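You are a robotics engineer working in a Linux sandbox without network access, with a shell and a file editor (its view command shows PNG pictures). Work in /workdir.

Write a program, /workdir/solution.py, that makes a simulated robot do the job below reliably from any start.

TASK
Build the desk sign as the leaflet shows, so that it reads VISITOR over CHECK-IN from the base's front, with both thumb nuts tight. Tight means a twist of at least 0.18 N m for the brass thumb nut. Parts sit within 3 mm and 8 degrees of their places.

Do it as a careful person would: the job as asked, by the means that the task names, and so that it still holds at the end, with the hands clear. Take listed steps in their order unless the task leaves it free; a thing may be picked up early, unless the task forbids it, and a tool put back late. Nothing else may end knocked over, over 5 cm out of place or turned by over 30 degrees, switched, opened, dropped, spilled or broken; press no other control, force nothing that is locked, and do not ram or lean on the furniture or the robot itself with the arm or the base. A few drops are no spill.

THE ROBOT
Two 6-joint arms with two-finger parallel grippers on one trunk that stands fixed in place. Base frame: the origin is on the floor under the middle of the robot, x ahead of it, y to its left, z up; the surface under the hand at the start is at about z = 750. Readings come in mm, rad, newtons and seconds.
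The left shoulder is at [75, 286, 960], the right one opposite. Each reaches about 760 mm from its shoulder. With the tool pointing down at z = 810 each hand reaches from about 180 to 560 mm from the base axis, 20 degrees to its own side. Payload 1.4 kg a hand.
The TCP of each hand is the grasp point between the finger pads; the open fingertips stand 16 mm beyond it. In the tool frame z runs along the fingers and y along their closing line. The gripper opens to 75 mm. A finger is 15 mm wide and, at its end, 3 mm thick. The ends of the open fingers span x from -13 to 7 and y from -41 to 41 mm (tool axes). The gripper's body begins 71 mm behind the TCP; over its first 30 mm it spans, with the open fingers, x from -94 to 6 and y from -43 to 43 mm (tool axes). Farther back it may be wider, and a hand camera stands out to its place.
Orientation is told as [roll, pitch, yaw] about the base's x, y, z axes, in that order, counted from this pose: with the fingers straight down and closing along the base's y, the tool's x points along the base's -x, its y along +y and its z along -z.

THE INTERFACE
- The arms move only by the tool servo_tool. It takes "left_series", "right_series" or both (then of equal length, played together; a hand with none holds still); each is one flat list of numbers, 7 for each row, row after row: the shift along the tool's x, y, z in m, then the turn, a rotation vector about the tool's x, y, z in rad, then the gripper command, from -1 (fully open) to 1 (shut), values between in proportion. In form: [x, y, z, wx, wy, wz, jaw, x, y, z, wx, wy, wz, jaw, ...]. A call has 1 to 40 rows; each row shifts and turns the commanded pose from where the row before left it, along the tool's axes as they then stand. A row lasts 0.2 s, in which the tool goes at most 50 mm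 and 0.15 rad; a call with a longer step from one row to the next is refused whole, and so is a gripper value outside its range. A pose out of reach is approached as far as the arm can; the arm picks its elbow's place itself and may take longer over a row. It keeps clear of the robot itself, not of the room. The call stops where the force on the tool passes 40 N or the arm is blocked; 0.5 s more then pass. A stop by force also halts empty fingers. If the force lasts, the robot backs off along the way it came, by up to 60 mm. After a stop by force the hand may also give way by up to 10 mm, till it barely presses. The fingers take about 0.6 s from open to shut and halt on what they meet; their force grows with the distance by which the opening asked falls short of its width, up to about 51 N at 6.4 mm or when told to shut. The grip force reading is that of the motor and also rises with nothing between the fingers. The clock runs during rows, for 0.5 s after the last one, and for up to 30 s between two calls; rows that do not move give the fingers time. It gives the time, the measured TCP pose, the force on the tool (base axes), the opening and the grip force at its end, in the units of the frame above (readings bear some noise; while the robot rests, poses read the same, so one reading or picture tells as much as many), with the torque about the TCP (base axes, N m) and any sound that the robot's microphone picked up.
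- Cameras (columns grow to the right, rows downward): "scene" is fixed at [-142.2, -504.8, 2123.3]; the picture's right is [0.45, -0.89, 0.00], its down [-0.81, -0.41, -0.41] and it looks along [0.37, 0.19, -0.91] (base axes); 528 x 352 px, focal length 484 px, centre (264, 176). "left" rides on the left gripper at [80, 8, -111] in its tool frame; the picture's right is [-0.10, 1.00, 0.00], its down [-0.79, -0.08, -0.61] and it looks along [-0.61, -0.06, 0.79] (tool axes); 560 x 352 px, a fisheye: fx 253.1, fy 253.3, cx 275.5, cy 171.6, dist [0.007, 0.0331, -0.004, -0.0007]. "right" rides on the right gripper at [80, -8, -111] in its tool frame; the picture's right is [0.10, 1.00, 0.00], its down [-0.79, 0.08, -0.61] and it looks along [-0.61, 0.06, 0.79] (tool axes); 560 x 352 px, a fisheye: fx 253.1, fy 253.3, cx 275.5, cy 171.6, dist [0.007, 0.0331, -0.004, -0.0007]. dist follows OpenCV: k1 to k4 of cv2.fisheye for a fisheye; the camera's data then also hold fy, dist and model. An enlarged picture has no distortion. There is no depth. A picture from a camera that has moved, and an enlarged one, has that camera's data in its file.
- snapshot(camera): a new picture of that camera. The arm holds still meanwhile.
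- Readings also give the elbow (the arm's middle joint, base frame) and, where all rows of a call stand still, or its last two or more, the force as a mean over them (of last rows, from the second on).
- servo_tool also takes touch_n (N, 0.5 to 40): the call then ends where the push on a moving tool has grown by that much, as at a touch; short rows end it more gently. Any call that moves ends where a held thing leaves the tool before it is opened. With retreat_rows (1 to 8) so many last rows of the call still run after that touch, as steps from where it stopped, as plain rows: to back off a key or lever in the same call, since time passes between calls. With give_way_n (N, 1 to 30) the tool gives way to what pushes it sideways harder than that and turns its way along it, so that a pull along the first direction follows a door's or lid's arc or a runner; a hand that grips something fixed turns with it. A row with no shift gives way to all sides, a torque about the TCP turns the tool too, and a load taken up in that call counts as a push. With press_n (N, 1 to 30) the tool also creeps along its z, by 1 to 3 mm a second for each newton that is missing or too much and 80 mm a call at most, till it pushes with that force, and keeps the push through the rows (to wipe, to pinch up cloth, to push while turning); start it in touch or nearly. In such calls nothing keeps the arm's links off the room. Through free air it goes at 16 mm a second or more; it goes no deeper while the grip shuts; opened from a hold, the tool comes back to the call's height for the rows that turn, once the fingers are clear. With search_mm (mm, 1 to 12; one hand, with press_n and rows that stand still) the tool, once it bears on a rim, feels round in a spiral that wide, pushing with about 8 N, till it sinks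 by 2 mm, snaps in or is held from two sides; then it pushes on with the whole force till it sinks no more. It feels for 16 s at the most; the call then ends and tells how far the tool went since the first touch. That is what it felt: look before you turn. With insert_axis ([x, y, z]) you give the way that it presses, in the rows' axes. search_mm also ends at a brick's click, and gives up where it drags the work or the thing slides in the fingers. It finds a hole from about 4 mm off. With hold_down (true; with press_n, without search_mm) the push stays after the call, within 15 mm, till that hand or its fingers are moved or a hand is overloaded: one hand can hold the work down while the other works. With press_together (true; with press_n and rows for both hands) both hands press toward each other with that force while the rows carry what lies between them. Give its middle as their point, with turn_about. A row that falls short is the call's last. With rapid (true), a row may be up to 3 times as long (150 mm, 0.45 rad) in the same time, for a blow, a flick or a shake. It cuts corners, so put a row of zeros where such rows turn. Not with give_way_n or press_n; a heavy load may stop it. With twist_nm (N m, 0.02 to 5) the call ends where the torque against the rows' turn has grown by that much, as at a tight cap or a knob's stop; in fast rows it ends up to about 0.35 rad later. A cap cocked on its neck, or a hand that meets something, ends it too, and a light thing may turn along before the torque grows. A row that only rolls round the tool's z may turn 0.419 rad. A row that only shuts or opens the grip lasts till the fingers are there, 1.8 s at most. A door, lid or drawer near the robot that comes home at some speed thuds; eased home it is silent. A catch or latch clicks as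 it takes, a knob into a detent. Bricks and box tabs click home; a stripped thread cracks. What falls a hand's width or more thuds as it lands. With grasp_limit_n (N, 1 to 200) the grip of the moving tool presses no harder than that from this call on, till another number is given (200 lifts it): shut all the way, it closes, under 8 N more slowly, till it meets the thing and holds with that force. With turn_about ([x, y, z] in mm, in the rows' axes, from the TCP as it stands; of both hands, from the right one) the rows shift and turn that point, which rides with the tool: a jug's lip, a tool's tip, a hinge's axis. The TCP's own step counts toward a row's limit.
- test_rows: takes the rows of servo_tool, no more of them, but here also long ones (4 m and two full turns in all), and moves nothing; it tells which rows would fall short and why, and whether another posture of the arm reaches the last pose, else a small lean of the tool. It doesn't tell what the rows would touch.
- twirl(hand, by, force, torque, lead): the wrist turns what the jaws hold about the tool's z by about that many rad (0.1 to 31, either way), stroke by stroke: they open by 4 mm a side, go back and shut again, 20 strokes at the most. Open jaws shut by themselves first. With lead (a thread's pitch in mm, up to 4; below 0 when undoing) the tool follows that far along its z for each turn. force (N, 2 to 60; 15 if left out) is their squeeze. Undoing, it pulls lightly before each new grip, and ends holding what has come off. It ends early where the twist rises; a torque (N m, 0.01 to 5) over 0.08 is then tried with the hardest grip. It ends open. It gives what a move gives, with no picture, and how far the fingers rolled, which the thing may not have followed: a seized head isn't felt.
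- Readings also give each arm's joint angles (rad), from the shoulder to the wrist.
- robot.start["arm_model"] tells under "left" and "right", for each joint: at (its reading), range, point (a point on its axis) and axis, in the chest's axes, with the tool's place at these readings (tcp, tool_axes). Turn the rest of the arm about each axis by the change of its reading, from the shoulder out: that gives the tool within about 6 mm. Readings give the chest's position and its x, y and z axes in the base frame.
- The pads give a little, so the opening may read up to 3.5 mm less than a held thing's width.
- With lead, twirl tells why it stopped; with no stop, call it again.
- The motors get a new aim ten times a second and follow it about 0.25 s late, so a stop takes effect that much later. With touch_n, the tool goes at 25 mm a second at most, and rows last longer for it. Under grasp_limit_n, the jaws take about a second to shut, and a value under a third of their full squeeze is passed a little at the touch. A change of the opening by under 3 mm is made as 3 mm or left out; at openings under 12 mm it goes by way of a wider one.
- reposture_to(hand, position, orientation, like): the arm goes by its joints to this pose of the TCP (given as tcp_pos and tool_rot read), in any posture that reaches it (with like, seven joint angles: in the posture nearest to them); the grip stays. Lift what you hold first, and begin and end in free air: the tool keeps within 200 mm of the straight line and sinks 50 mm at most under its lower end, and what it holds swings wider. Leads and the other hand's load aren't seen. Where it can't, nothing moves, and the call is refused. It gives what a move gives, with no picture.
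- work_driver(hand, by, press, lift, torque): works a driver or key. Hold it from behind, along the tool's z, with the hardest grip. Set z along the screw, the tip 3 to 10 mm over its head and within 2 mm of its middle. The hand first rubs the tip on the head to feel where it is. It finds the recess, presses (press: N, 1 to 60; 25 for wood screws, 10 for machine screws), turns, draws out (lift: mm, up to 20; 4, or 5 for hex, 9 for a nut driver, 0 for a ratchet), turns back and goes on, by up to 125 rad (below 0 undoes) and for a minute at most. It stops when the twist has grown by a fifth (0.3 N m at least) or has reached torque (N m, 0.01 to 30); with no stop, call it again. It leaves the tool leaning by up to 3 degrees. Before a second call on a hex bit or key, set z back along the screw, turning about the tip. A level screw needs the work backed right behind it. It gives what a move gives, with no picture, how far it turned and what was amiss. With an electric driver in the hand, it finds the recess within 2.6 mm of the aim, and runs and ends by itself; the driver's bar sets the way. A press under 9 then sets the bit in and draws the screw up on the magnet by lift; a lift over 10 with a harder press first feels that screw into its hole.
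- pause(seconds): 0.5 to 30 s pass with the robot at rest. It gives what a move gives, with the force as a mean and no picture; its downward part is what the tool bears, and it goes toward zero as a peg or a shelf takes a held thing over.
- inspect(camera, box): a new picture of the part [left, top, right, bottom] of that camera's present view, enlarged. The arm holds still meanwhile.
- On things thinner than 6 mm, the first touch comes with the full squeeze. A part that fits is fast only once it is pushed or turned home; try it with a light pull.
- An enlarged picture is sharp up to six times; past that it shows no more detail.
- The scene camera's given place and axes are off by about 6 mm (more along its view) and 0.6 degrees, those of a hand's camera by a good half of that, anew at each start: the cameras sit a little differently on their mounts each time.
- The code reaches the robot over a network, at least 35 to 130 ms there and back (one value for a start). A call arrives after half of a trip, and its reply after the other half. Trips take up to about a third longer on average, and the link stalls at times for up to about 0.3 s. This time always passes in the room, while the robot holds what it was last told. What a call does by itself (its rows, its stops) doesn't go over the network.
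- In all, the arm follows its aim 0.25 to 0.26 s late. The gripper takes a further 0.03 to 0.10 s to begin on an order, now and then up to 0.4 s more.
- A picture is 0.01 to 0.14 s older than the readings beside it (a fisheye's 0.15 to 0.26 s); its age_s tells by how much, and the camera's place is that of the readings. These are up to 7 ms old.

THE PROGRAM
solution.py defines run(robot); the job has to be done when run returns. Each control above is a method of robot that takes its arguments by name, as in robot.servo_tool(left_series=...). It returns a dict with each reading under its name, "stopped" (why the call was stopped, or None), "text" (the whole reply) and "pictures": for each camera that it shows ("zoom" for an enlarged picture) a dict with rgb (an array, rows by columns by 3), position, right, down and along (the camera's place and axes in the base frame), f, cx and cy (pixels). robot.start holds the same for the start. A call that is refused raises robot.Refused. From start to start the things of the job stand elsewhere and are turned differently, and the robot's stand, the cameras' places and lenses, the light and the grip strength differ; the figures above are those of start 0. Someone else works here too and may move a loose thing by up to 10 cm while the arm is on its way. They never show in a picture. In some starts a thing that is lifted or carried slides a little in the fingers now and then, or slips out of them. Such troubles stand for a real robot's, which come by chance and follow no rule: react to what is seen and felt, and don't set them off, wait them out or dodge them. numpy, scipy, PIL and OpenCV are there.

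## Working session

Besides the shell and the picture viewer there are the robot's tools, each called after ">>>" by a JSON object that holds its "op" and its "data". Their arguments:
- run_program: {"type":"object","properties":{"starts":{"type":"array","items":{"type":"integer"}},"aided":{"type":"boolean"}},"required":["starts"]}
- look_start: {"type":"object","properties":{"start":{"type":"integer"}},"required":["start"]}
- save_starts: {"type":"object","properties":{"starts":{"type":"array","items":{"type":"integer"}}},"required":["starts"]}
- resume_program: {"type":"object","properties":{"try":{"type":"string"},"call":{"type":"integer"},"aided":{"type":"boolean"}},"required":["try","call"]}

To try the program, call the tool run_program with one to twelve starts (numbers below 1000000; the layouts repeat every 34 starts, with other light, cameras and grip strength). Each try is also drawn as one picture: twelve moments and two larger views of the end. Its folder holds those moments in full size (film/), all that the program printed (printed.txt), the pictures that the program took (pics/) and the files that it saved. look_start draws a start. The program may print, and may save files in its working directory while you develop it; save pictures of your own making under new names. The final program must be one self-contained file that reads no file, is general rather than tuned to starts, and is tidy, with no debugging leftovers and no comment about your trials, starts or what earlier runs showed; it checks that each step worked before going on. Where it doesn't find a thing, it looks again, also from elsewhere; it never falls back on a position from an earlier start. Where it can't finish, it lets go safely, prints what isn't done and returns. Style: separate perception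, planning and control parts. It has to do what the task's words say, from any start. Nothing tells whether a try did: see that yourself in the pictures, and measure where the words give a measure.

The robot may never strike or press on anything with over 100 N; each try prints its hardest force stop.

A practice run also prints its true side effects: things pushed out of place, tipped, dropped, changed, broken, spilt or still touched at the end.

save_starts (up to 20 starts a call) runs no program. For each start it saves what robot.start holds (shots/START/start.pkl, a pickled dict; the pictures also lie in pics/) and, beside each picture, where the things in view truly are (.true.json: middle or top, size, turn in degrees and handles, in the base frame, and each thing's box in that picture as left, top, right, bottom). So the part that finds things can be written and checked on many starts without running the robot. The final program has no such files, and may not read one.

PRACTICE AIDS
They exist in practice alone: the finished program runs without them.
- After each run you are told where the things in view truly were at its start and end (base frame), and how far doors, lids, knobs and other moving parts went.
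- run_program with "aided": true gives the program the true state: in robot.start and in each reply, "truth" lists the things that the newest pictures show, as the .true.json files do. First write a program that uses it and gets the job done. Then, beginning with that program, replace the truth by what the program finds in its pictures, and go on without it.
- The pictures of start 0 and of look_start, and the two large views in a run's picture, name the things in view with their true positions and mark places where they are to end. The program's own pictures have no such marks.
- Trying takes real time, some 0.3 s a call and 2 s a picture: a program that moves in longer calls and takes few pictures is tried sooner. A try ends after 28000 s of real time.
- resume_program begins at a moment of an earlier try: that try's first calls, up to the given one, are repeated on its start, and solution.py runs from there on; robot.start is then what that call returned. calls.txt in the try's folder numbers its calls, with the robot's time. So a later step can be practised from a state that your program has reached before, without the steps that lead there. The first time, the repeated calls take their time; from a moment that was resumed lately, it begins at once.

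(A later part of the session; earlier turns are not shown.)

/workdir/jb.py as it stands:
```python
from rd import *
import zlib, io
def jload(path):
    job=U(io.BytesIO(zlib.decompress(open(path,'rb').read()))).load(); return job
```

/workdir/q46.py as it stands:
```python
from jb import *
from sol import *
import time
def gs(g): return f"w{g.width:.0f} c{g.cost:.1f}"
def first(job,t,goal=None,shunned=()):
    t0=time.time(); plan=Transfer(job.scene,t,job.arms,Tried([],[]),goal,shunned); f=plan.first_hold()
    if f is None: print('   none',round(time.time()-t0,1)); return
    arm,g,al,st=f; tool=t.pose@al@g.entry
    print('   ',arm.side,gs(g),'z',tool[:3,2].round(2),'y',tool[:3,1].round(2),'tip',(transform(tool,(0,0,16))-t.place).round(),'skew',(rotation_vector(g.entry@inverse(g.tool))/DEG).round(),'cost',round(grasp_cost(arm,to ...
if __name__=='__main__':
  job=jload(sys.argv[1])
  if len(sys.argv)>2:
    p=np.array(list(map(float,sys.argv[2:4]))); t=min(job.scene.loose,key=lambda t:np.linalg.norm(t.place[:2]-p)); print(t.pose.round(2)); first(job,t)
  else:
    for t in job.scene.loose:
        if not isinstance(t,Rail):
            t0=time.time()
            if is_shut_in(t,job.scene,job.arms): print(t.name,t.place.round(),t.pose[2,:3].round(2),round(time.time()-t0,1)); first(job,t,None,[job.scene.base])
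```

```bash
cd /workdir && ls && wc -l src/*.py && cat src/75_grasps.py
```

```text
__pycache__
build.py
cal
campose.py
compat.py
dev.py
devlog.py
devx.py
dm.py
e1.py
e10.py
e11.py
e2.py
e3.py
e4.py
e5.py
e6.py
e7.py
e8.py
e9.py
ed.py
fing.py
fitkin.py
geo.py
ih0.py
ih1.py
ih2.py
ih3.py
ih4.py
ihb.py
jb.py
k1.py
k10.py
k2.py
k3.py
k4.py
k5.pkl
k5.py
k6.py
k7.py
k8.py
k9.py
kc.py
lg.sh
meas.py
mk.sh
mksc.py
mont.py
nl.py
o.py
o2.py
o3.py
off.py
pc.py
pics
pl.py
pl2.py
pl3.py
q1.py
q10.py
q11.py
q12.py
q13.py
q14.py
q15.py
q16.py
q17.py
q18.py
q19.py
q2.py
q20.py
q21.py
q3.py
q30.py
q31.py
q32.py
q33.py
q4.py
q40.py
q41.py
q42.py
q43.py
q44.py
q45.py
q46.py
q47.py
q48.py
q49.py
q5.py
q50.py
q51.py
q6.py
q7.py
q8.py
q9.py
rd.py
runs
sc
shots
sol.py
solution.py
src
src_old1
src_old2
src_old3
src_old4
src_old5
src_old6
src_old7
src_old8
src_old9
start0
sv.py
t1.py
t2.py
tcal.py
tr.py
tr.sh
v
views.py
w.sh
xl.py
    33 src/00_head.py
   121 src/10_geometry.py
   156 src/20_arm.py
   326 src/30_shapes.py
   224 src/40_picture.py
   156 src/45_adjust.py
   368 src/50_find.py
    79 src/55_letters.py
   198 src/60_scene.py
   231 src/70_plan.py
   438 src/75_grasps.py
   237 src/80_hand.py
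   318 src/85_skills.py
   256 src/90_worker.py
   217 src/95_job.py
  3358 total


# ======================================================================================
# Planning: grasps, and changes of grasp by way of the desk
# ======================================================================================

class Grasp:
    """The tool's pose in a thing's frame, the width between the pads, and how poor a hold it is.

    With a skew the fingers meet the thing turned by that much, and align it as they shut."""

    def __init__(self, tool, width, cost, skew=None, narrowing=0.0):
        self.tool, self.width, self.cost = tool, width, cost
        self.entry = tool if skew is None else frame(rotation(skew)) @ tool
        self.gap = round(min(width + 18 - narrowing + (0 if skew is None else 24 * np.linalg.norm(skew)), MAX_GAP))


Hold = namedtuple("Hold", "arm grasp")
Stage = namedtuple("Stage", "release rest cost")
Tried = namedtuple("Tried", "takings leavings")
STEEPEST, STAGE_COST, REPEAT_COST, TYPICAL_SQUEEZE, PAD_LENGTH = -0.4, 12.0, 5.0, 1.2, 18.0
GRIPPER_HULL = gripper_points(30)[ConvexHull(gripper_points(30)).vertices]


def grasp_frame(closing, approach, tip):
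    """The tool's pose with the fingertips' middle at `tip`."""
    return frame(np.c_[np.cross(closing, approach), closing, approach], tip - 16 * approach)


def tile_grasps():
    """Grasps across each pair of faces, from all around, deep and shallow."""
    grasps = []
    for axis, flip, angle in itertools.product(range(3), (1, -1), np.arange(0, 360, 10) * DEG):
        closing = flip * np.eye(3)[axis]
        approach = np.roll([0, np.cos(angle), np.sin(angle)], axis)
        steep = abs(approach[2])
        asides = (0, -13, 13, -19, 19)[:1 + 2 * (axis < 2) * ((steep < 0.9) * 1 + (steep < 0.7))]
        forward = [7 * np.cross(closing, np.round(approach))] * int(axis == 0 and steep > 0.9)
        for aim in [*np.outer(asides, UP), *forward]:
            slope = np.maximum(np.abs(approach), 1e-9)
            before, beyond = (((TILE / 2 + way * aim * np.sign(approach)) / slope).min() for way in (1, -1))
            for bite, cost in ((24, 0.0), (17, 0.5), (9.5, 2.0), (6.5, 3.5)):
                if bite < before + beyond + 1 and (bite > 7 or before < 10):
                    tool = grasp_frame(closing, approach, aim + (bite - before) * approach)
                    grasps.append(Grasp(tool, TILE[axis], cost + 0.5 * axis + aim @ aim / 18**2))
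    return grasps


def nut_grasps():
    """Grasps across the head, from above, from below and from the side; and across the faces."""
    grasps = []
    for beyond, cost in ((6.5, 0.0), (3.5, 1.0), (1.0, 2.5)):
        for angle in np.arange(0, 360, 10) * DEG:
            approach = np.array([np.sin(angle), 0, np.cos(angle)])
            tool = grasp_frame(np.array([0, 1, 0]), approach, 2.5 * UP + beyond * approach)
            grasps.append(Grasp(tool, 2 * NUT_HEAD[0], cost))
        for flip in (1, -1):
            tool = grasp_frame(flip * UP, np.array([1, 0, 0]), np.array([beyond - 3, 0, 0]))
            grasps.append(Grasp(tool, NUT_HEAD[2] - NUT_COLLAR[1], cost + 3))
    return grasps


def rail_grasps():
    """Grasps across a rail, with the camera toward its right end: near that end, for putting it
    over the posts, and elsewhere or shallow, for getting it out of a corner."""
    def grasp(along, tilt, height, cost):
        axes = rot_x(tilt * DEG) @ rot_z(np.pi / 2) @ FINGERS_DOWN
        return Grasp(frame(axes, (0, -along, height)) @ shift(0, 0, -16), 28.0, abs(tilt) / 20 + cost)

    deep, shallow = ((-6, 0.0), (-2, 1.0), (2.5, 3.0)), ((5, 5.0), (7, 8.0))
    return [*(grasp(along, tilt, height, cost + abs(along - 115) / 12) for along in (70, 85, 100, 115, 124)
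              for tilt in (-10, 0, 10, 20, 30) for height, cost in deep),
            *(grasp(along, tilt, height, cost + 4 + (along / 90)**2) for along in (-158, -115, -50, 0, 50, 130, 158)
              for tilt in (-20, 0, 20) for height, cost in deep[1:] + shallow)]


GRASPS = {Tile: tile_grasps(), Nut: nut_grasps(), Rail: rail_grasps()}

# What may be changed in a grasp: skews about the vertical and about a level axis and a roll about the
# closing line, in degrees; shifts along the tool's x and z, and how much less the fingers open.
Liberties = namedtuple("Liberties", "swing lean roll x z narrowing", defaults=[0] * 6)
SMALL_LIBERTIES = {
    Tile: [*map(Liberties, (-28, -14, 14, 28)), Liberties(lean=-8), Liberties(lean=8), Liberties(narrowing=8)],
    Nut: [*map(Liberties, (-10, 10)), Liberties(narrowing=8),
          *(Liberties(x=x, z=z) for x, z in ((-4.5, 0), (4.5, 0), (0, -2.5), (-3.5, -2.5), (3.5, -2.5)))],
    Rail: [*(Liberties(lean=lean) for lean in (-10, -5, 5, 10)), Liberties(narrowing=8)]}
LIBERTY_RANGES = {Tile: (Liberties(-32, -14, -5, -2), Liberties(32, 14, 5, 2, 3, 10)),
                  Nut: (Liberties(-10, -8, -5, -5, -2.5), Liberties(10, 8, 5, 5, 0, 11)),
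                  Rail: (Liberties(-5, -12, -10, -5), Liberties(5, 12, 10, 5, 2, 10))}

# How a part may be let go on the desk, how it then rests, and what that costs.
RESTS = {
    Tile: [(np.eye(3), np.eye(3), 0.0), (rot_x(np.pi), rot_x(np.pi), 9.0),
           *((turn(way * np.pi / 2),) * 2 + (6.0,) for turn in (rot_x, rot_y) for way in (-1, 1))],
    Nut: [(np.eye(3), np.eye(3), 0.0), (rot_y(np.pi), rot_y(np.pi), 6.0),
          *((rot_y(way * release * DEG), rot_y(way * rest * DEG), cost) for way in (-1, 1)
            for release, rest, cost in ((15, 0, 2.5), (55, 47, 5.0), (90, 90, 8.0), (104, 90, 10.0)))],
    Rail: [(np.eye(3), np.eye(3), 0.0)]}


def makeshift(grasp, thing, liberties):
    """A variant of a grasp, for a thing as it lies. The pads square a tile only if they pinch its
    faces; else it stays as it is, held by two edges, and the pads have to reach past its middle."""
    swing, lean, roll, x, z, narrowing = liberties
    up, closing = thing.pose[2, :3], grasp.tool[:3, 1]
    skew = (swing * up + lean * np.cross(up, closing)) * DEG
    tool = grasp.tool @ frame(rot_y(roll * DEG), (x, 0, 16 + z)) @ shift(0, 0, -16)
    cost = grasp.cost + np.linalg.norm(skew) / (5 * DEG) + np.hypot(x / 2.2, 1.7 * min(z, 0)) + narrowing / 3
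    if not isinstance(thing, Tile) or grasp.width == TILE[0]:
        return Grasp(tool, grasp.width, cost, skew, narrowing)
    tool = frame(rotation(skew)) @ tool
    middles = transform(inverse(tool), np.outer(np.linspace(-0.4, 0.4, 15) * (np.abs(up) @ TILE), up))
    holds = np.any((np.abs(middles[:, 0]) < 5) & (middles[:, 2] < 11))
    width = np.abs(tool[:3, 1]) @ np.where(np.abs(closing) > 0.9, TILE, np.minimum(TILE, PAD_LENGTH))
    return Grasp(tool, width, cost + 2 if holds else np.inf, None, narrowing)


def rough_costs(arms, tools, poses):
    """About how awkward each arm's tool, given in a thing's frame, is at each of the thing's
    poses; this minds only the arm and the desk."""
    tools, costs = np.reshape(tools, (-1, 4, 4)), np.full((len(arms), len(poses)), np.inf)
    steep = tools[:, :3, 2] @ poses[:, 2, :3].T < STEEPEST
    for arm in dict.fromkeys(arms):
        pairs = np.argwhere(steep & np.array([other is arm for other in arms])[:, None])
        for rows, columns in (part.T for part in np.array_split(pairs, len(pairs) // 20000 + 1)):
            placed = poses[columns] @ tools[rows]
            height = (placed[:, 2, :3] @ GRIPPER_HULL.T).min(1) + placed[:, 2, 3] - DESK
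            room = arm.room(arm.rough_joints(placed))
            cost = (3 * (1 + placed[:, 2, 2]) + 0.1 / np.maximum(room, 0.02)
                    + np.maximum(6 / np.maximum(height, TIGHT), TYPICAL_SQUEEZE))
            costs[rows, columns] = np.where((room > 0.02) & (height > TIGHT), cost, np.inf)
    return costs


def leeway(arm, tool, move, distances):
    """The first of these distances by which the arm can move the tool from a pose; else 0."""
    return next((d for d in distances if arm.joints_for(move(tool, d), margin=0.04) is not None), 0.0)


def grasp_cost(arm, tool, grasp, obstacles, needed=TIGHT):
    """How awkward it is to take or leave a thing with the tool at a pose; inf if impossible."""
    joints = arm.joints_for(tool, margin=0.02 + 0.015 * needed)
    if tool[2, 2] > STEEPEST or joints is None:
        return np.inf
    opened, closed = gripper_points(grasp.gap), gripper_points(round(grasp.width))
    reading = arm.forward(joints) @ inverse(tool)
    clear = obstacles.room(tool, reading @ tool, opened, 12.0)
    if clear <= needed or not obstacles.allow_links(arm, joints):
        return np.inf
    back, lift = leeway(arm, tool, backed, APPROACHES), leeway(arm, tool, raised, LIFTS)
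    if not (back and lift):
        return np.inf
    for way, points in [*((backed(tool, share * back), opened) for share in (0.2, 0.45, 0.7, 1)),
                        *((raised(tool, share * lift), closed) for share in (0, 0.5, 1))]:
        clear = obstacles.room(way, reading @ way, points, clear)
        if clear <= needed:
            return np.inf
    blind = Stand.solids[0].hides(transform(backed(tool, back), arm.mount[:3, 3]), transform(tool, [(0, 0, 25)]))
    bend = arm.bend(arm.rough_joints(np.array([tool, backed(tool, back), raised(tool, lift)]))).min()
    return (3 * (1 + tool[2, 2]) + 6 / clear + 0.1 / arm.room(joints) + 3 * blind[0] + 0.25 / bend**2
            + (APPROACHES[0] - back + LIFTS[0] - lift) / 15)


def is_shut_in(thing, scene, arms):
    """Whether no plain grasp would get at a loose thing with room to spare once the sign stands."""
    obstacles = Obstacles([*scene.fixtures, scene.base, Sign(scene.base.pose)])
    holds, poses = list(itertools.product(arms, GRASPS[type(thing)])), thing.pose @ np.array(thing.aliases)
    rough = rough_costs([arm for arm, _ in holds], [grasp.tool for _, grasp in holds], poses)
    tries = ((*holds[row], poses[column]) for row, column in np.argwhere(np.isfinite(rough)))
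    return all(grasp_cost(arm, pose @ grasp.tool, grasp, obstacles, 2 * TIGHT) == np.inf for arm, grasp, pose in tries)


def free_spots(scene, thing, shunned):
    """Places on the bare desk with room around them, spread out, as (cost, place)."""
    spots = level_grid(DESK, 12.0).reshape(-1, 3)
    spots = spots[(spots[:, :2] @ scene.extent[:, :2].T + scene.extent[:, 2]).max(1) < -25]
    for other in shunned:
        spots = spots[other.distance(spots) > 130]
    low, high = (np.min([other.distance(spots + height * UP) for other in scene.things(thing)
                         if other.corners[:, 2].max() > DESK + height], 0) for height in (2, 95))
    costs = np.where(low > 32, 60 / np.clip(low, 32, 90) + 80 / np.clip(high, 20, 160), np.inf)
    chosen = []
    while np.isfinite(costs.min()):
        chosen.append((costs.min(), spots[costs.argmin()]))
        costs[np.linalg.norm(spots - chosen[-1][1], axis=1) < 60] = np.inf
    return chosen


def faces_a_camera(pose):
    """Whether a hand's camera can get in front of the letter of a tile with this pose."""
    x, y, _ = transform(pose, (-130, 0, 0))
    return pose[2, 0] < 0.5 and x > 150 and np.hypot(x - 60, abs(y) - 300) < 470


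def stages(thing, spots, cradles, obstacles):
    """The ways in which a thing can be left at these spots; a rail also on its cradle."""
    corners = transform(inverse(thing.pose), thing.corners)

    def on_desk(axes, spot):
        return frame(axes, spot - (corners @ axes[2]).min() * UP)

    found = [Stage(on_desk(rot_z(yaw) @ release, spot), on_desk(rot_z(yaw) @ rest, spot),
                   STAGE_COST + cost + own + np.linalg.norm(spot - thing.place) / 400)
             for cost, spot in spots for release, rest, own in RESTS[type(thing)]
             for yaw in np.arange(0, 360, 30) * DEG]
    if isinstance(thing, Rail):
        lanes = [cradle.pose @ shift(x, 0, CRADLE_TOP) @ alias
                 for cradle in cradles for x in cradle.lanes for alias in thing.aliases]
        found += [Stage(pose, pose, STAGE_COST) for pose in lanes]
        points = load_points(thing, shift(0, 0, 8))
        found = [s for s in found if obstacles.clearance(transform(s.rest, points), 8.0) > 7.5]
    if isinstance(thing, Tile) and thing.letter is None:
        found = [s._replace(cost=s.cost + 15 * (not faces_a_camera(s.rest))) for s in found]
    return found


class Transfer:
    """Plans how a thing gets into a grasp that suits a goal, by way of the desk if need be.

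    `goal(arm, grasp)` tells how awkward a grasp is for what is to be done with the thing; without
    a goal any stage will do that is not near the shunned things. What was tried before is avoided.
    All choices are first rated roughly; the most promising are then rated exactly."""

    def __init__(self, scene, thing, arms, tried, goal=None, shunned=()):
        self.thing, self.obstacles, self.tried = thing, Obstacles(scene.things(thing)), tried
        self.aliases = np.array(thing.aliases[:1 if scene.on_posts(thing) else None])
        self.holds = [Hold(arm, grasp) for arm in arms for grasp in GRASPS[type(thing)]]
        self.goals = np.array([goal(*hold) if goal else np.inf for hold in self.holds])
        if np.isfinite(self.goals).any():
            self.goals -= self.goals.min()
        self.stages = stages(thing, free_spots(scene, thing, shunned), scene.cradles, self.obstacles)
        self.releases, self.rests = (np.reshape([stage[k] for stage in self.stages], (-1, 4, 4)) for k in (0, 1))
        self.own = np.array([stage.cost for stage in self.stages])

    def _exact(self, hold, tool, earlier):
        """The exact cost of having the tool at a pose, where it may have been on earlier tries."""
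        repeats = sum(np.all(np.linalg.norm(difference(tool, other).reshape(2, 3), axis=1) < (25 * DEG, 20))
                      for other in earlier)
        return grasp_cost(hold.arm, tool, hold.grasp, self.obstacles) + REPEAT_COST * repeats

    @staticmethod
    def _leavings(holds, releases):
        """The rough costs of leaving the thing from these holds at these poses."""
        return rough_costs([hold.arm for hold in holds], [hold.grasp.tool for hold in holds], releases)

    def _takings(self, holds, poses):
        """The rough costs of taking the thing, by hold, pose and alias."""
        costs = rough_costs([hold.arm for hold in holds], [hold.grasp.entry for hold in holds],
                            (poses[:, None] @ self.aliases).reshape(-1, 4, 4))
        own = np.array([hold.grasp.cost for hold in holds])
        return (costs + own[:, None]).reshape(len(holds), len(poses), len(self.aliases))

    def _take(self, hold, pose, rough):
        """The exact cost of taking the thing at a pose, and the alias with which it is lowest."""
        best = np.inf, None
        for k in np.argsort(rough):
            if rough[k] < best[0]:
                tool = pose @ self.aliases[k] @ hold.grasp.entry
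                cost = hold.grasp.cost + self._exact(hold, tool, self.tried.takings)
                best = (cost, self.aliases[k]) if cost < best[0] else best
        return best

    def _onward(self, goals, column):
        """The exact cost of a stage and of going on from it."""
        pose, finals, best = self.rests[column], np.flatnonzero(np.isfinite(goals)), np.inf
        takings = self._takings([self.holds[row] for row in finals], pose[None])[:, 0]
        rough = takings.min(1) + goals[finals]
        for k in np.argsort(rough)[:8]:
            if rough[k] < best:
                best = min(best, self._take(self.holds[finals[k]], pose, takings[k])[0] + goals[finals[k]])
        return self.own[column] + best

    def _rough_onward(self, goals):
        """The rough cost of each stage and of going on from it."""
        finals, onward = np.flatnonzero(np.isfinite(goals)), np.full(len(self.stages), np.inf)
        for rows in np.array_split(finals, len(finals) // 30 + 1):
            takings = self._takings([self.holds[row] for row in rows], self.rests).min(2)
            onward = np.minimum(onward, (takings + goals[rows, None]).min(0, initial=np.inf))
        return self.own + onward

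    def _best(self, holds, takings, leavings, onward, goals):
        """The total cost, the hold's number and the stage of the best way through a stage."""
        onward, rated = onward.copy(), set()
        for _ in range(1500 if leavings.size else 0):
            totals = takings[:, None] + leavings + onward
            row, column = np.unravel_index(totals.argmin(), totals.shape)
            if not np.isfinite(totals[row, column]):
                break
            if goals is not None and column not in rated:
                onward[column] = self._onward(goals, column)
                rated.add(column)
            elif (row, column) not in rated:
                tool = self.releases[column] @ holds[row].grasp.tool
                leavings[row, column] = self._exact(holds[row], tool, self.tried.leavings)
                rated.add((row, column))
            else:
                return totals[row, column], row, self.stages[column]
        return np.inf, None, None

    def _staging(self, holds, takings):
        """The best way through a stage from which the goal is one, two or three grasps away;
        failing that, through any stage."""
        leavings, goals, nearer = self._leavings(holds, self.releases), self.goals, False
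        for _ in range(3):
            onward = self._rough_onward(goals)
            best = self._best(holds, takings, leavings, onward, goals)
            if np.isfinite(best[0]):
                return best
            onward, nearer = np.where(nearer, np.inf, onward), nearer | np.isfinite(onward)
            useful = np.argsort(onward)[np.unique((np.linspace(0, 1, 250)**3 * np.isfinite(onward).sum()).astype(int))[:-1]]
            goals = (self._leavings(self.holds, self.releases[useful]) + onward[useful]).min(1, initial=np.inf)
        cost, row, stage = self._best(holds, takings, leavings, self.own, None)
        return cost + 3 * STAGE_COST, row, stage

    def _first(self, holds, goals):
        pose = self.thing.pose
        rough = self._takings(holds, pose[None])[:, 0]
        takes = {row: self._take(holds[row], pose, rough[row]) for row in np.flatnonzero(np.isfinite(goals))}
        cost, row = min(((takes[row][0] + goals[row], row) for row in takes), default=(np.inf, None))
        stage = None
        if cost > STAGE_COST + 6:
            takes = [self._take(hold, pose, costs) for hold, costs in zip(holds, rough)]
            rows = [row for row, take in enumerate(takes) if np.isfinite(take[0])]
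            staged = self._staging([holds[row] for row in rows], np.array([takes[row][0] for row in rows]))
            if staged[0] < cost:
                cost, row, stage = staged[0], rows[staged[1]], staged[2]
        return (*holds[row], takes[row][1], stage) if np.isfinite(cost) else None

    def first_hold(self, direct=True):
        """The arm, the grasp and the alias with which to take the thing, and its stage, which is
        None if the grasp suits the goal; None if the thing can't be taken."""
        goals = self.goals if direct else np.full(len(self.holds), np.inf)
        return next(filter(None, itertools.starmap(self._first, self._offers(goals))), None)

    def _offers(self, goals):
        """Ever poorer sets of holds, each with how well they suit the goal: the plain ones, those
        with small liberties, and those with liberties at random, which lead to a stage."""
        thing, dice = self.thing, np.random.default_rng(len(self.tried.takings))
        small = SMALL_LIBERTIES[type(thing)]
        yield self.holds, goals
        yield ([Hold(arm, makeshift(grasp, thing, liberties)) for arm, grasp in self.holds for liberties in small],
               np.repeat(goals, len(small)))
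        for _ in range(4):
            holds = [Hold(arm, makeshift(grasp, thing, liberties)) for arm, grasp in self.holds
                     for liberties in dice.uniform(*LIBERTY_RANGES[type(thing)], (8, 6))]
            yield holds, np.full(len(holds), np.inf)

    def stage_for(self, arm, grasp):
        """Where to leave the thing that is held with this grasp."""
        stage = self._staging([Hold(arm, grasp)], np.zeros(1))[2]
        if stage is None:
            raise Trouble(f"there is no place for {self.thing.name}")
        return stage


# ======================================================================================
# Planning: the parts' places
# ======================================================================================

TILT_ACROSS, TILT_ALONG = 11 * DEG, 4.5 * DEG
NUT_HOVER, STARTING_HEIGHTS, TURNING_HEIGHTS = 18.0, (-3, 11), (-6, 0)


class Slot:
    """A tile's place. The tile goes in leaning to the left and to one side (`side` is 1 away
    from the reader, -1 toward), so that one corner leads. That corner's place is told from
    the slot's own corner: inward across the slot, inward along it, and up from the rim."""

    def __init__(self, host, index, side=1):
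        self.host, self.index, self.side = host, index, side
        self.ways = np.array([-side, -1, 1])
        self.lead = np.array([side, 1, -1]) * TILE / 2
        self.rim = np.array([0, slot_y(index, len(host.row)), host.height])
        self.corner = self.rim - self.ways * (*SLOT_SIZE, 0) / 2

    @property
    def seat(self):
        return self.host.pose @ shift(*self.rim + (TILE[2] / 2 - SLOT_DEPTH) * UP)

    def leaning(self, place, lean=1.0, swing=0.0):
        """The tile's pose with its leading corner at a place, and that share of the full lean."""
        axes = rot_z(swing) @ rot_y(lean * self.side * TILT_ACROSS) @ rot_x(-lean * TILT_ALONG)
        return self.host.pose @ frame(axes, self.corner + self.ways * place) @ shift(*-self.lead)

    def place_of(self, pose):
        """The place of the leading corner of a tile with this pose."""
        return (transform(inverse(self.host.pose) @ pose, self.lead) - self.corner) * self.ways

    def direction(self, vector):
        return self.host.pose[:3, :3] @ (self.ways * vector)

    def cost(self, arm, grasp, obstacles, needed=TIGHT):
        """How awkward a grasp is for putting a tile in; the camera has to be on the right."""
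        x, y, z = grasp.tool[:3, :3].T
        tip = transform(grasp.tool, (0, 0, 16))
        if abs(y[0]) < 0.95 or x[1] > -0.6 or z[1] < -0.2 or not -6 < tip[2] < 19:
            return np.inf
        poses = [self.leaning((3, 3, -3)), self.leaning((0.6, 0.6, -SLOT_DEPTH), 0.0)]
        return sum(grasp_cost(arm, pose @ grasp.tool, grasp, obstacles, needed) for pose in poses)


def rail_cost(arm, grasp, rail, base, obstacles):
    """How awkward a grasp is for putting a rail over the posts."""
    tools = [base.pose @ shift(0, 0, height) @ grasp.tool for height in (rail.seat, POST_TIP + 15)]
    tip = transform(grasp.tool, (0, 0, 16))
    if not (-125 < tip[1] < -65 and tip[2] < 3) or arm.joints_for(tools[1], margin=0.08) is None:
        return np.inf
    return grasp_cost(arm, tools[0], grasp, obstacles)


def stroke_yaws(arm, tip, tool, heights):
    """The yaws, clockwise, through which an arm can turn a nut at these heights over a post's
    tip; `tool` is the tool's pose in the nut's frame."""
    yaws = heading(tip - arm.foot) + np.arange(112, -113, -8) * DEG
    free = [all(arm.joints_for(frame(rot_z(yaw), tip + height * UP) @ tool, margin=0.08) is not None
                for height in heights) for yaw in yaws]
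    runs, count = ndimage.label(free)
    return max((yaws[runs == k + 1] for k in range(count)), key=len, default=yaws[:0])


def starting_yaws(arm, tip, tool):
    """The yaws of a nut's first turn; at the first of them it can also be held over the tip."""
    yaws, high = (stroke_yaws(arm, tip, tool, heights) for heights in (STARTING_HEIGHTS, [NUT_HOVER + 8]))
    return yaws[yaws <= high[0]] if np.isin(high, yaws).any() else yaws[:0]


def turning_tool(arm, tip):
    """The tool's pose, in a seated nut's frame, with which an arm has the longest stroke."""
    tools = [frame(rot_y(-tilt * DEG) @ FINGERS_DOWN, 3.5 * UP) @ shift(0, 0, -12) for tilt in (0, 10, 20, 30)]
    return max(tools, key=lambda tool: len(stroke_yaws(arm, tip, tool, TURNING_HEIGHTS)) - 12 * abs(tool[2, 0]))


def nut_cost(arm, grasp, tip):
    """How awkward a grasp is for starting a nut on a post."""
    if grasp.tool[2, 2] > -np.cos(35 * DEG) or abs(grasp.tool[2, 1]) > 0.1:
        return np.inf
    count = len(starting_yaws(arm, tip, grasp.tool))
    return 100 / count + 4 * abs(grasp.tool[2, 0]) if count > 10 else np.inf
```

```bash
cd /workdir && cat q51.py && cat mk.sh && cat build.py && cat e8.py && diff -r src src_old9 | head -300
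```

```text
from q46 import *
def chain(job,t,goal,quiet=False,n=6):
    tried=Tried([],[]); out=[]
    for k in range(n):
        t0=time.time(); plan=Transfer(job.scene,t,job.arms,tried,goal); f=plan.first_hold()
        if f is None: out.append('NONE'); break
        arm,g,al,st=f; tool=t.pose@al@g.entry; tried.takings.append(tool)
        out.append(f"{arm.side[0]} {gs(g)} z{tool[2,2]:.1f}"+(f" ->{st.rest[:2,3].round()}{st.rest[2,:3].round(1)}" if st else ' GOAL')+f' {time.time()-t0:.0f}s')
        if st is None: break
        tried.leavings.append(st.release@g.tool); t.pose=st.rest
        if isinstance(t,Nut): t.pose=t.pose_like(t.pose)
    else: out.append('LOOP')
    return out
if __name__=='__main__':
    job=jload('runs/042_start129/job0837.pkl'); t=job.scene.all_loose(Nut)[0]; tip=transform(job.scene.base.pose,(*Base.posts[1],POST_TIP))
    goal=functools.lru_cache(maxsize=None)(functools.partial(nut_cost,tip=tip))
    print(*chain(job,t,goal),sep='\n')
#!/bin/bash
cd /workdir; cat devx.py devlog.py $1 > v/_extra.py; python build.py v/_extra.py; python -c "import ast;ast.parse(open('solution.py').read())"
import glob,sys
def source(dev=False):
    fs=sorted(glob.glob('/workdir/src/*.py'))
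    return ''.join(open(f).read() for f in fs).rstrip()+'\n'
if __name__=='__main__':
    open('/workdir/sol.py','w').write(source())
    if len(sys.argv)>1:
        extra=open(sys.argv[1]).read() if sys.argv[1]!='final' else ''
        open('/workdir/solution.py','w').write(source()+('\n\n'+extra if extra else ''))
LIMIT, RESUME, MAXTR = 4500, None, 8
class Enough(BaseException): pass
def run(robot):
    res = RESUME.get(start_number()) if RESUME else None
    job = begin(robot, res); t0 = PX[0].t; n = [0]
    if not res:
        shots = []; wrap(Hand, 'look', None, lambda r, c, h: shots.append(r) if job.scene is None else None)
        def keep0(r, c, s):
            for p in shots: p.masks = {}
            dump(dict(scene=job.scene, arms={k: h.arm for k, h in job.hands.items()}, survey=shots), 'survey0.pkl')
        wrap(Worker, 'read_letters', lambda s, t: (keep0(0, 0, s), shots.clear()) if shots else None)
    def check(s, *a):
        if PX[0].t - t0 > LIMIT: raise Enough()
    for name in ('put_tile', 'put_rail', 'start_nut', 'tighten_nut'): wrap(Job, name, check)
    def count(s):
        n[0] += 1
        if n[0] > MAXTR: raise Enough()
    wrap(Job, 'recover', count)
    try:
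        trouble = job.work(); job.leave()
        print('trouble:', trouble)
    except Enough:
        pass
    except Exception:
        log(traceback.format_exc()); print(traceback.format_exc()[-500:])
    due = job.steps_due()
    print(f't {PX[0].t:.0f} recoveries {n[0]} due {len(due)}', due[0][0] if due else '')
diff -r src/30_shapes.py src_old9/30_shapes.py
242,247d241
< class Sign(Thing):
<     """The room that the finished sign takes, in the frame of its base."""
< 
<     solids = (Solid.box((-14, -HALF_LENGTH, BASE_TOP), (14, HALF_LENGTH, POST_TIP + 3)),)
< 
< 
diff -r src/50_find.py src_old9/50_find.py
285c285
<              for tilt in (25, 50, 90, 130, 160) for yaw in range(0, 360, 45)] + [rot_y(np.pi)]
---
>              for tilt in (45, 90, 135) for yaw in range(0, 360, 45)] + [rot_y(np.pi)]
290c290
<     return guesses[:1] + sorted(guesses[1:], key=lambda g: -g[0])[:24]
---
>     return guesses[:1] + sorted(guesses[1:], key=lambda g: -g[0])[:12]
diff -r src/75_grasps.py src_old9/75_grasps.py
12c12
<     def __init__(self, tool, width, cost, skew=None, narrowing=0.0):
---
>     def __init__(self, tool, width, cost, skew=None):
15c15
<         self.gap = round(min(width + 18 - narrowing + (0 if skew is None else 24 * np.linalg.norm(skew)), MAX_GAP))
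---
>         self.gap = round(min(width + 18 + (0 if skew is None else 24 * np.linalg.norm(skew)), MAX_GAP))
79,89c79,83
< # What may be changed in a grasp: skews about the vertical and about a level axis and a roll about the
< # closing line, in degrees; shifts along the tool's x and z, and how much less the fingers open.
< Liberties = namedtuple("Liberties", "swing lean roll x z narrowing", defaults=[0] * 6)
< SMALL_LIBERTIES = {
<     Tile: [*map(Liberties, (-28, -14, 14, 28)), Liberties(lean=-8), Liberties(lean=8), Liberties(narrowing=8)],
<     Nut: [*map(Liberties, (-10, 10)), Liberties(narrowing=8),
<           *(Liberties(x=x, z=z) for x, z in ((-4.5, 0), (4.5, 0), (0, -2.5), (-3.5, -2.5), (3.5, -2.5)))],
<     Rail: [*(Liberties(lean=lean) for lean in (-10, -5, 5, 10)), Liberties(narrowing=8)]}
< LIBERTY_RANGES = {Tile: (Liberties(-32, -14, -5, -2), Liberties(32, 14, 5, 2, 3, 10)),
<                   Nut: (Liberties(-10, -8, -5, -5, -2.5), Liberties(10, 8, 5, 5, 0, 11)),
<                   Rail: (Liberties(-5, -12, -10, -5), Liberties(5, 12, 10, 5, 2, 10))}
---
> # By how many degrees a grasp may be skewed about the vertical, and about a level axis.
> SKEWS = {Tile: ((-28, -14, 14, 28), (-8, 8)), Nut: ((-10, 10), ()), Rail: ((), (-10, -5, 5, 10))}
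> 
> # How far a grasp on a nut may be shifted along the tool's x and z.
> NUT_SHIFTS = ((-4.5, 0), (4.5, 0), (0, -2.5), (-3.5, -2.5), (3.5, -2.5))
93c87
<     Tile: [(np.eye(3), np.eye(3), 0.0), (rot_x(np.pi), rot_x(np.pi), 9.0),
---
>     Tile: [(np.eye(3), np.eye(3), 0.0),
95c89
<     Nut: [(np.eye(3), np.eye(3), 0.0), (rot_y(np.pi), rot_y(np.pi), 6.0),
---
>     Nut: [(np.eye(3), np.eye(3), 0.0),
101,115c95,109
< def makeshift(grasp, thing, liberties):
<     """A variant of a grasp, for a thing as it lies. The pads square a tile only if they pinch its
<     faces; else it stays as it is, held by two edges, and the pads have to reach past its middle."""
<     swing, lean, roll, x, z, narrowing = liberties
<     up, closing = thing.pose[2, :3], grasp.tool[:3, 1]
<     skew = (swing * up + lean * np.cross(up, closing)) * DEG
<     tool = grasp.tool @ frame(rot_y(roll * DEG), (x, 0, 16 + z)) @ shift(0, 0, -16)
<     cost = grasp.cost + np.linalg.norm(skew) / (5 * DEG) + np.hypot(x / 2.2, 1.7 * min(z, 0)) + narrowing / 3
<     if not isinstance(thing, Tile) or grasp.width == TILE[0]:
<         return Grasp(tool, grasp.width, cost, skew, narrowing)
<     tool = frame(rotation(skew)) @ tool
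<     middles = transform(inverse(tool), np.outer(np.linspace(-0.4, 0.4, 15) * (np.abs(up) @ TILE), up))
<     holds = np.any((np.abs(middles[:, 0]) < 5) & (middles[:, 2] < 11))
<     width = np.abs(tool[:3, 1]) @ np.where(np.abs(closing) > 0.9, TILE, np.minimum(TILE, PAD_LENGTH))
<     return Grasp(tool, width, cost + 2 if holds else np.inf, None, narrowing)
---
> def makeshifts(grasp, thing):
>     """The skewed and shifted variants of a grasp, for a thing as it lies. The pads square a tile
>     only if they pinch its faces; else it stays as it is, held by two edges."""
>     def skewed(skew):
>         cost, tool = grasp.cost + np.linalg.norm(skew) / (5 * DEG), frame(rotation(skew)) @ grasp.tool
>         if isinstance(thing, Tile) and grasp.width > TILE[0]:
>             return Grasp(tool, np.abs(tool[:3, 1]) @ np.minimum(TILE, np.where(
>                 np.abs(grasp.tool[:3, 1]) > 0.9, np.inf, PAD_LENGTH)), cost + 2)
>         return Grasp(grasp.tool, grasp.width, cost, skew)
> 
>     up = thing.pose[2, :3]
>     axes = up, np.cross(up, grasp.tool[:3, 1])
>     return [*(skewed(axis * angle * DEG) for axis, angles in zip(axes, SKEWS[type(thing)]) for angle in angles),
>             *(Grasp(grasp.tool @ shift(x, 0, z), grasp.width, grasp.cost + 2 - z)
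>               for x, z in NUT_SHIFTS * isinstance(thing, Nut))]
164,172d157
< def is_shut_in(thing, scene, arms):
<     """Whether no plain grasp would get at a loose thing with room to spare once the sign stands."""
<     obstacles = Obstacles([*scene.fixtures, scene.base, Sign(scene.base.pose)])
<     holds, poses = list(itertools.product(arms, GRASPS[type(thing)])), thing.pose @ np.array(thing.aliases)
<     rough = rough_costs([arm for arm, _ in holds], [grasp.tool for _, grasp in holds], poses)
<     tries = ((*holds[row], poses[column]) for row, column in np.argwhere(np.isfinite(rough)))
<     return all(grasp_cost(arm, pose @ grasp.tool, grasp, obstacles, 2 * TIGHT) == np.inf for arm, grasp, pose in tries)
< 
< 
303c288
<         leavings, goals, nearer = self._leavings(holds, self.releases), self.goals, False
---
>         leavings, goals = self._leavings(holds, self.releases), self.goals
309,310c294
<             onward, nearer = np.where(nearer, np.inf, onward), nearer | np.isfinite(onward)
<             useful = np.argsort(onward)[np.unique((np.linspace(0, 1, 250)**3 * np.isfinite(onward).sum()).astype(int))[:-1]]
---
>             useful = np.argsort(onward)[:min(np.isfinite(onward).sum(), 150)]
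333,346c317,321
<         return next(filter(None, itertools.starmap(self._first, self._offers(goals))), None)
< 
<     def _offers(self, goals):
<         """Ever poorer sets of holds, each with how well they suit the goal: the plain ones, those
<         with small liberties, and those with liberties at random, which lead to a stage."""
<         thing, dice = self.thing, np.random.default_rng(len(self.tried.takings))
<         small = SMALL_LIBERTIES[type(thing)]
<         yield self.holds, goals
<         yield ([Hold(arm, makeshift(grasp, thing, liberties)) for arm, grasp in self.holds for liberties in small],
<                np.repeat(goals, len(small)))
<         for _ in range(4):
<             holds = [Hold(arm, makeshift(grasp, thing, liberties)) for arm, grasp in self.holds
<                      for liberties in dice.uniform(*LIBERTY_RANGES[type(thing)], (8, 6))]
<             yield holds, np.full(len(holds), np.inf)
---
>         found = self._first(self.holds, goals)
>         if found is None:
>             holds = [Hold(arm, variant) for arm, grasp in self.holds for variant in makeshifts(grasp, self.thing)]
>             found = self._first(holds, np.repeat(goals, len(holds) // len(goals)))
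>         return found
diff -r src/95_job.py src_old9/95_job.py
11c11
<     MOST_TROUBLES, CLEARING = 10, "making room"
---
>     MOST_TROUBLES = 10
15,16c15,16
<         self.passed, self.troubles = {}, Counter()
<         self.steps = [("finding the parts", self.get_bearings), (self.CLEARING, self.clear_site),
---
>         self.passed = {}
>         self.steps = [("finding the parts", self.get_bearings),
38,45d37
<     def clear_site(self):
<         """Move the tiles and nuts that the sign would shut in, unless that keeps failing."""
<         for thing in self.scene.neighbours(self.scene.base) * (self.troubles[self.CLEARING] < 4):
<             if not settled(thing.pose)[1]:
<                 self.study(thing)
<             if is_shut_in(thing, self.scene, self.arms):
<                 self.handle(thing, shunned=[self.scene.base])
< 
180c172
<         shaken = False
---
>         troubles, shaken = Counter(), False
191,192c183,184
<                 self.troubles[name] += 1
<                 if self.troubles[name] >= self.MOST_TROUBLES:
---
>                 troubles[name] += 1
>                 if troubles[name] >= self.MOST_TROUBLES:
```

```bash
cd /workdir && cat q46.py && python build.py && timeout 500 python q51.py
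```

```text
from jb import *
from sol import *
import time
def gs(g): return f"w{g.width:.0f} c{g.cost:.1f}"
def first(job,t,goal=None,shunned=()):
    t0=time.time(); plan=Transfer(job.scene,t,job.arms,Tried([],[]),goal,shunned); f=plan.first_hold()
    if f is None: print('   none',round(time.time()-t0,1)); return
    arm,g,al,st=f; tool=t.pose@al@g.entry
    print('   ',arm.side,gs(g),'z',tool[:3,2].round(2),'y',tool[:3,1].round(2),'tip',(transform(tool,(0,0,16))-t.place).round(),'skew',(rotation_vector(g.entry@inverse(g.tool))/DEG).round(),'cost',round(grasp_cost(arm,tool,g,plan.obstacles),1),'stage',st and (st.rest[:3,3].round(),st.rest[2,:3].round(1)),round(time.time()-t0,1))
if __name__=='__main__':
  job=jload(sys.argv[1])
  if len(sys.argv)>2:
    p=np.array(list(map(float,sys.argv[2:4]))); t=min(job.scene.loose,key=lambda t:np.linalg.norm(t.place[:2]-p)); print(t.pose.round(2)); first(job,t)
  else:
    for t in job.scene.loose:
        if not isinstance(t,Rail):
            t0=time.time()
            if is_shut_in(t,job.scene,job.arms): print(t.name,t.place.round(),t.pose[2,:3].round(2),round(time.time()-t0,1)); first(job,t,None,[job.scene.base])
r w25 c2.5 z-1.0 ->[412. -92.][-0.  0. -1.] 6s
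r w25 c2.5 z-1.0 ->[412. -92.][-0.  0. -1.] 5s
r w25 c2.5 z-1.0 ->[412. -92.][-0.  0. -1.] 5s
r w25 c2.5 z-1.0 ->[412. -92.][-0.  0. -1.] 5s
r w25 c2.5 z-1.0 ->[412. -92.][-0.  0. -1.] 5s
r w25 c2.5 z-1.0 ->[472. -92.][-0.  0. -1.] 7s
LOOP
```

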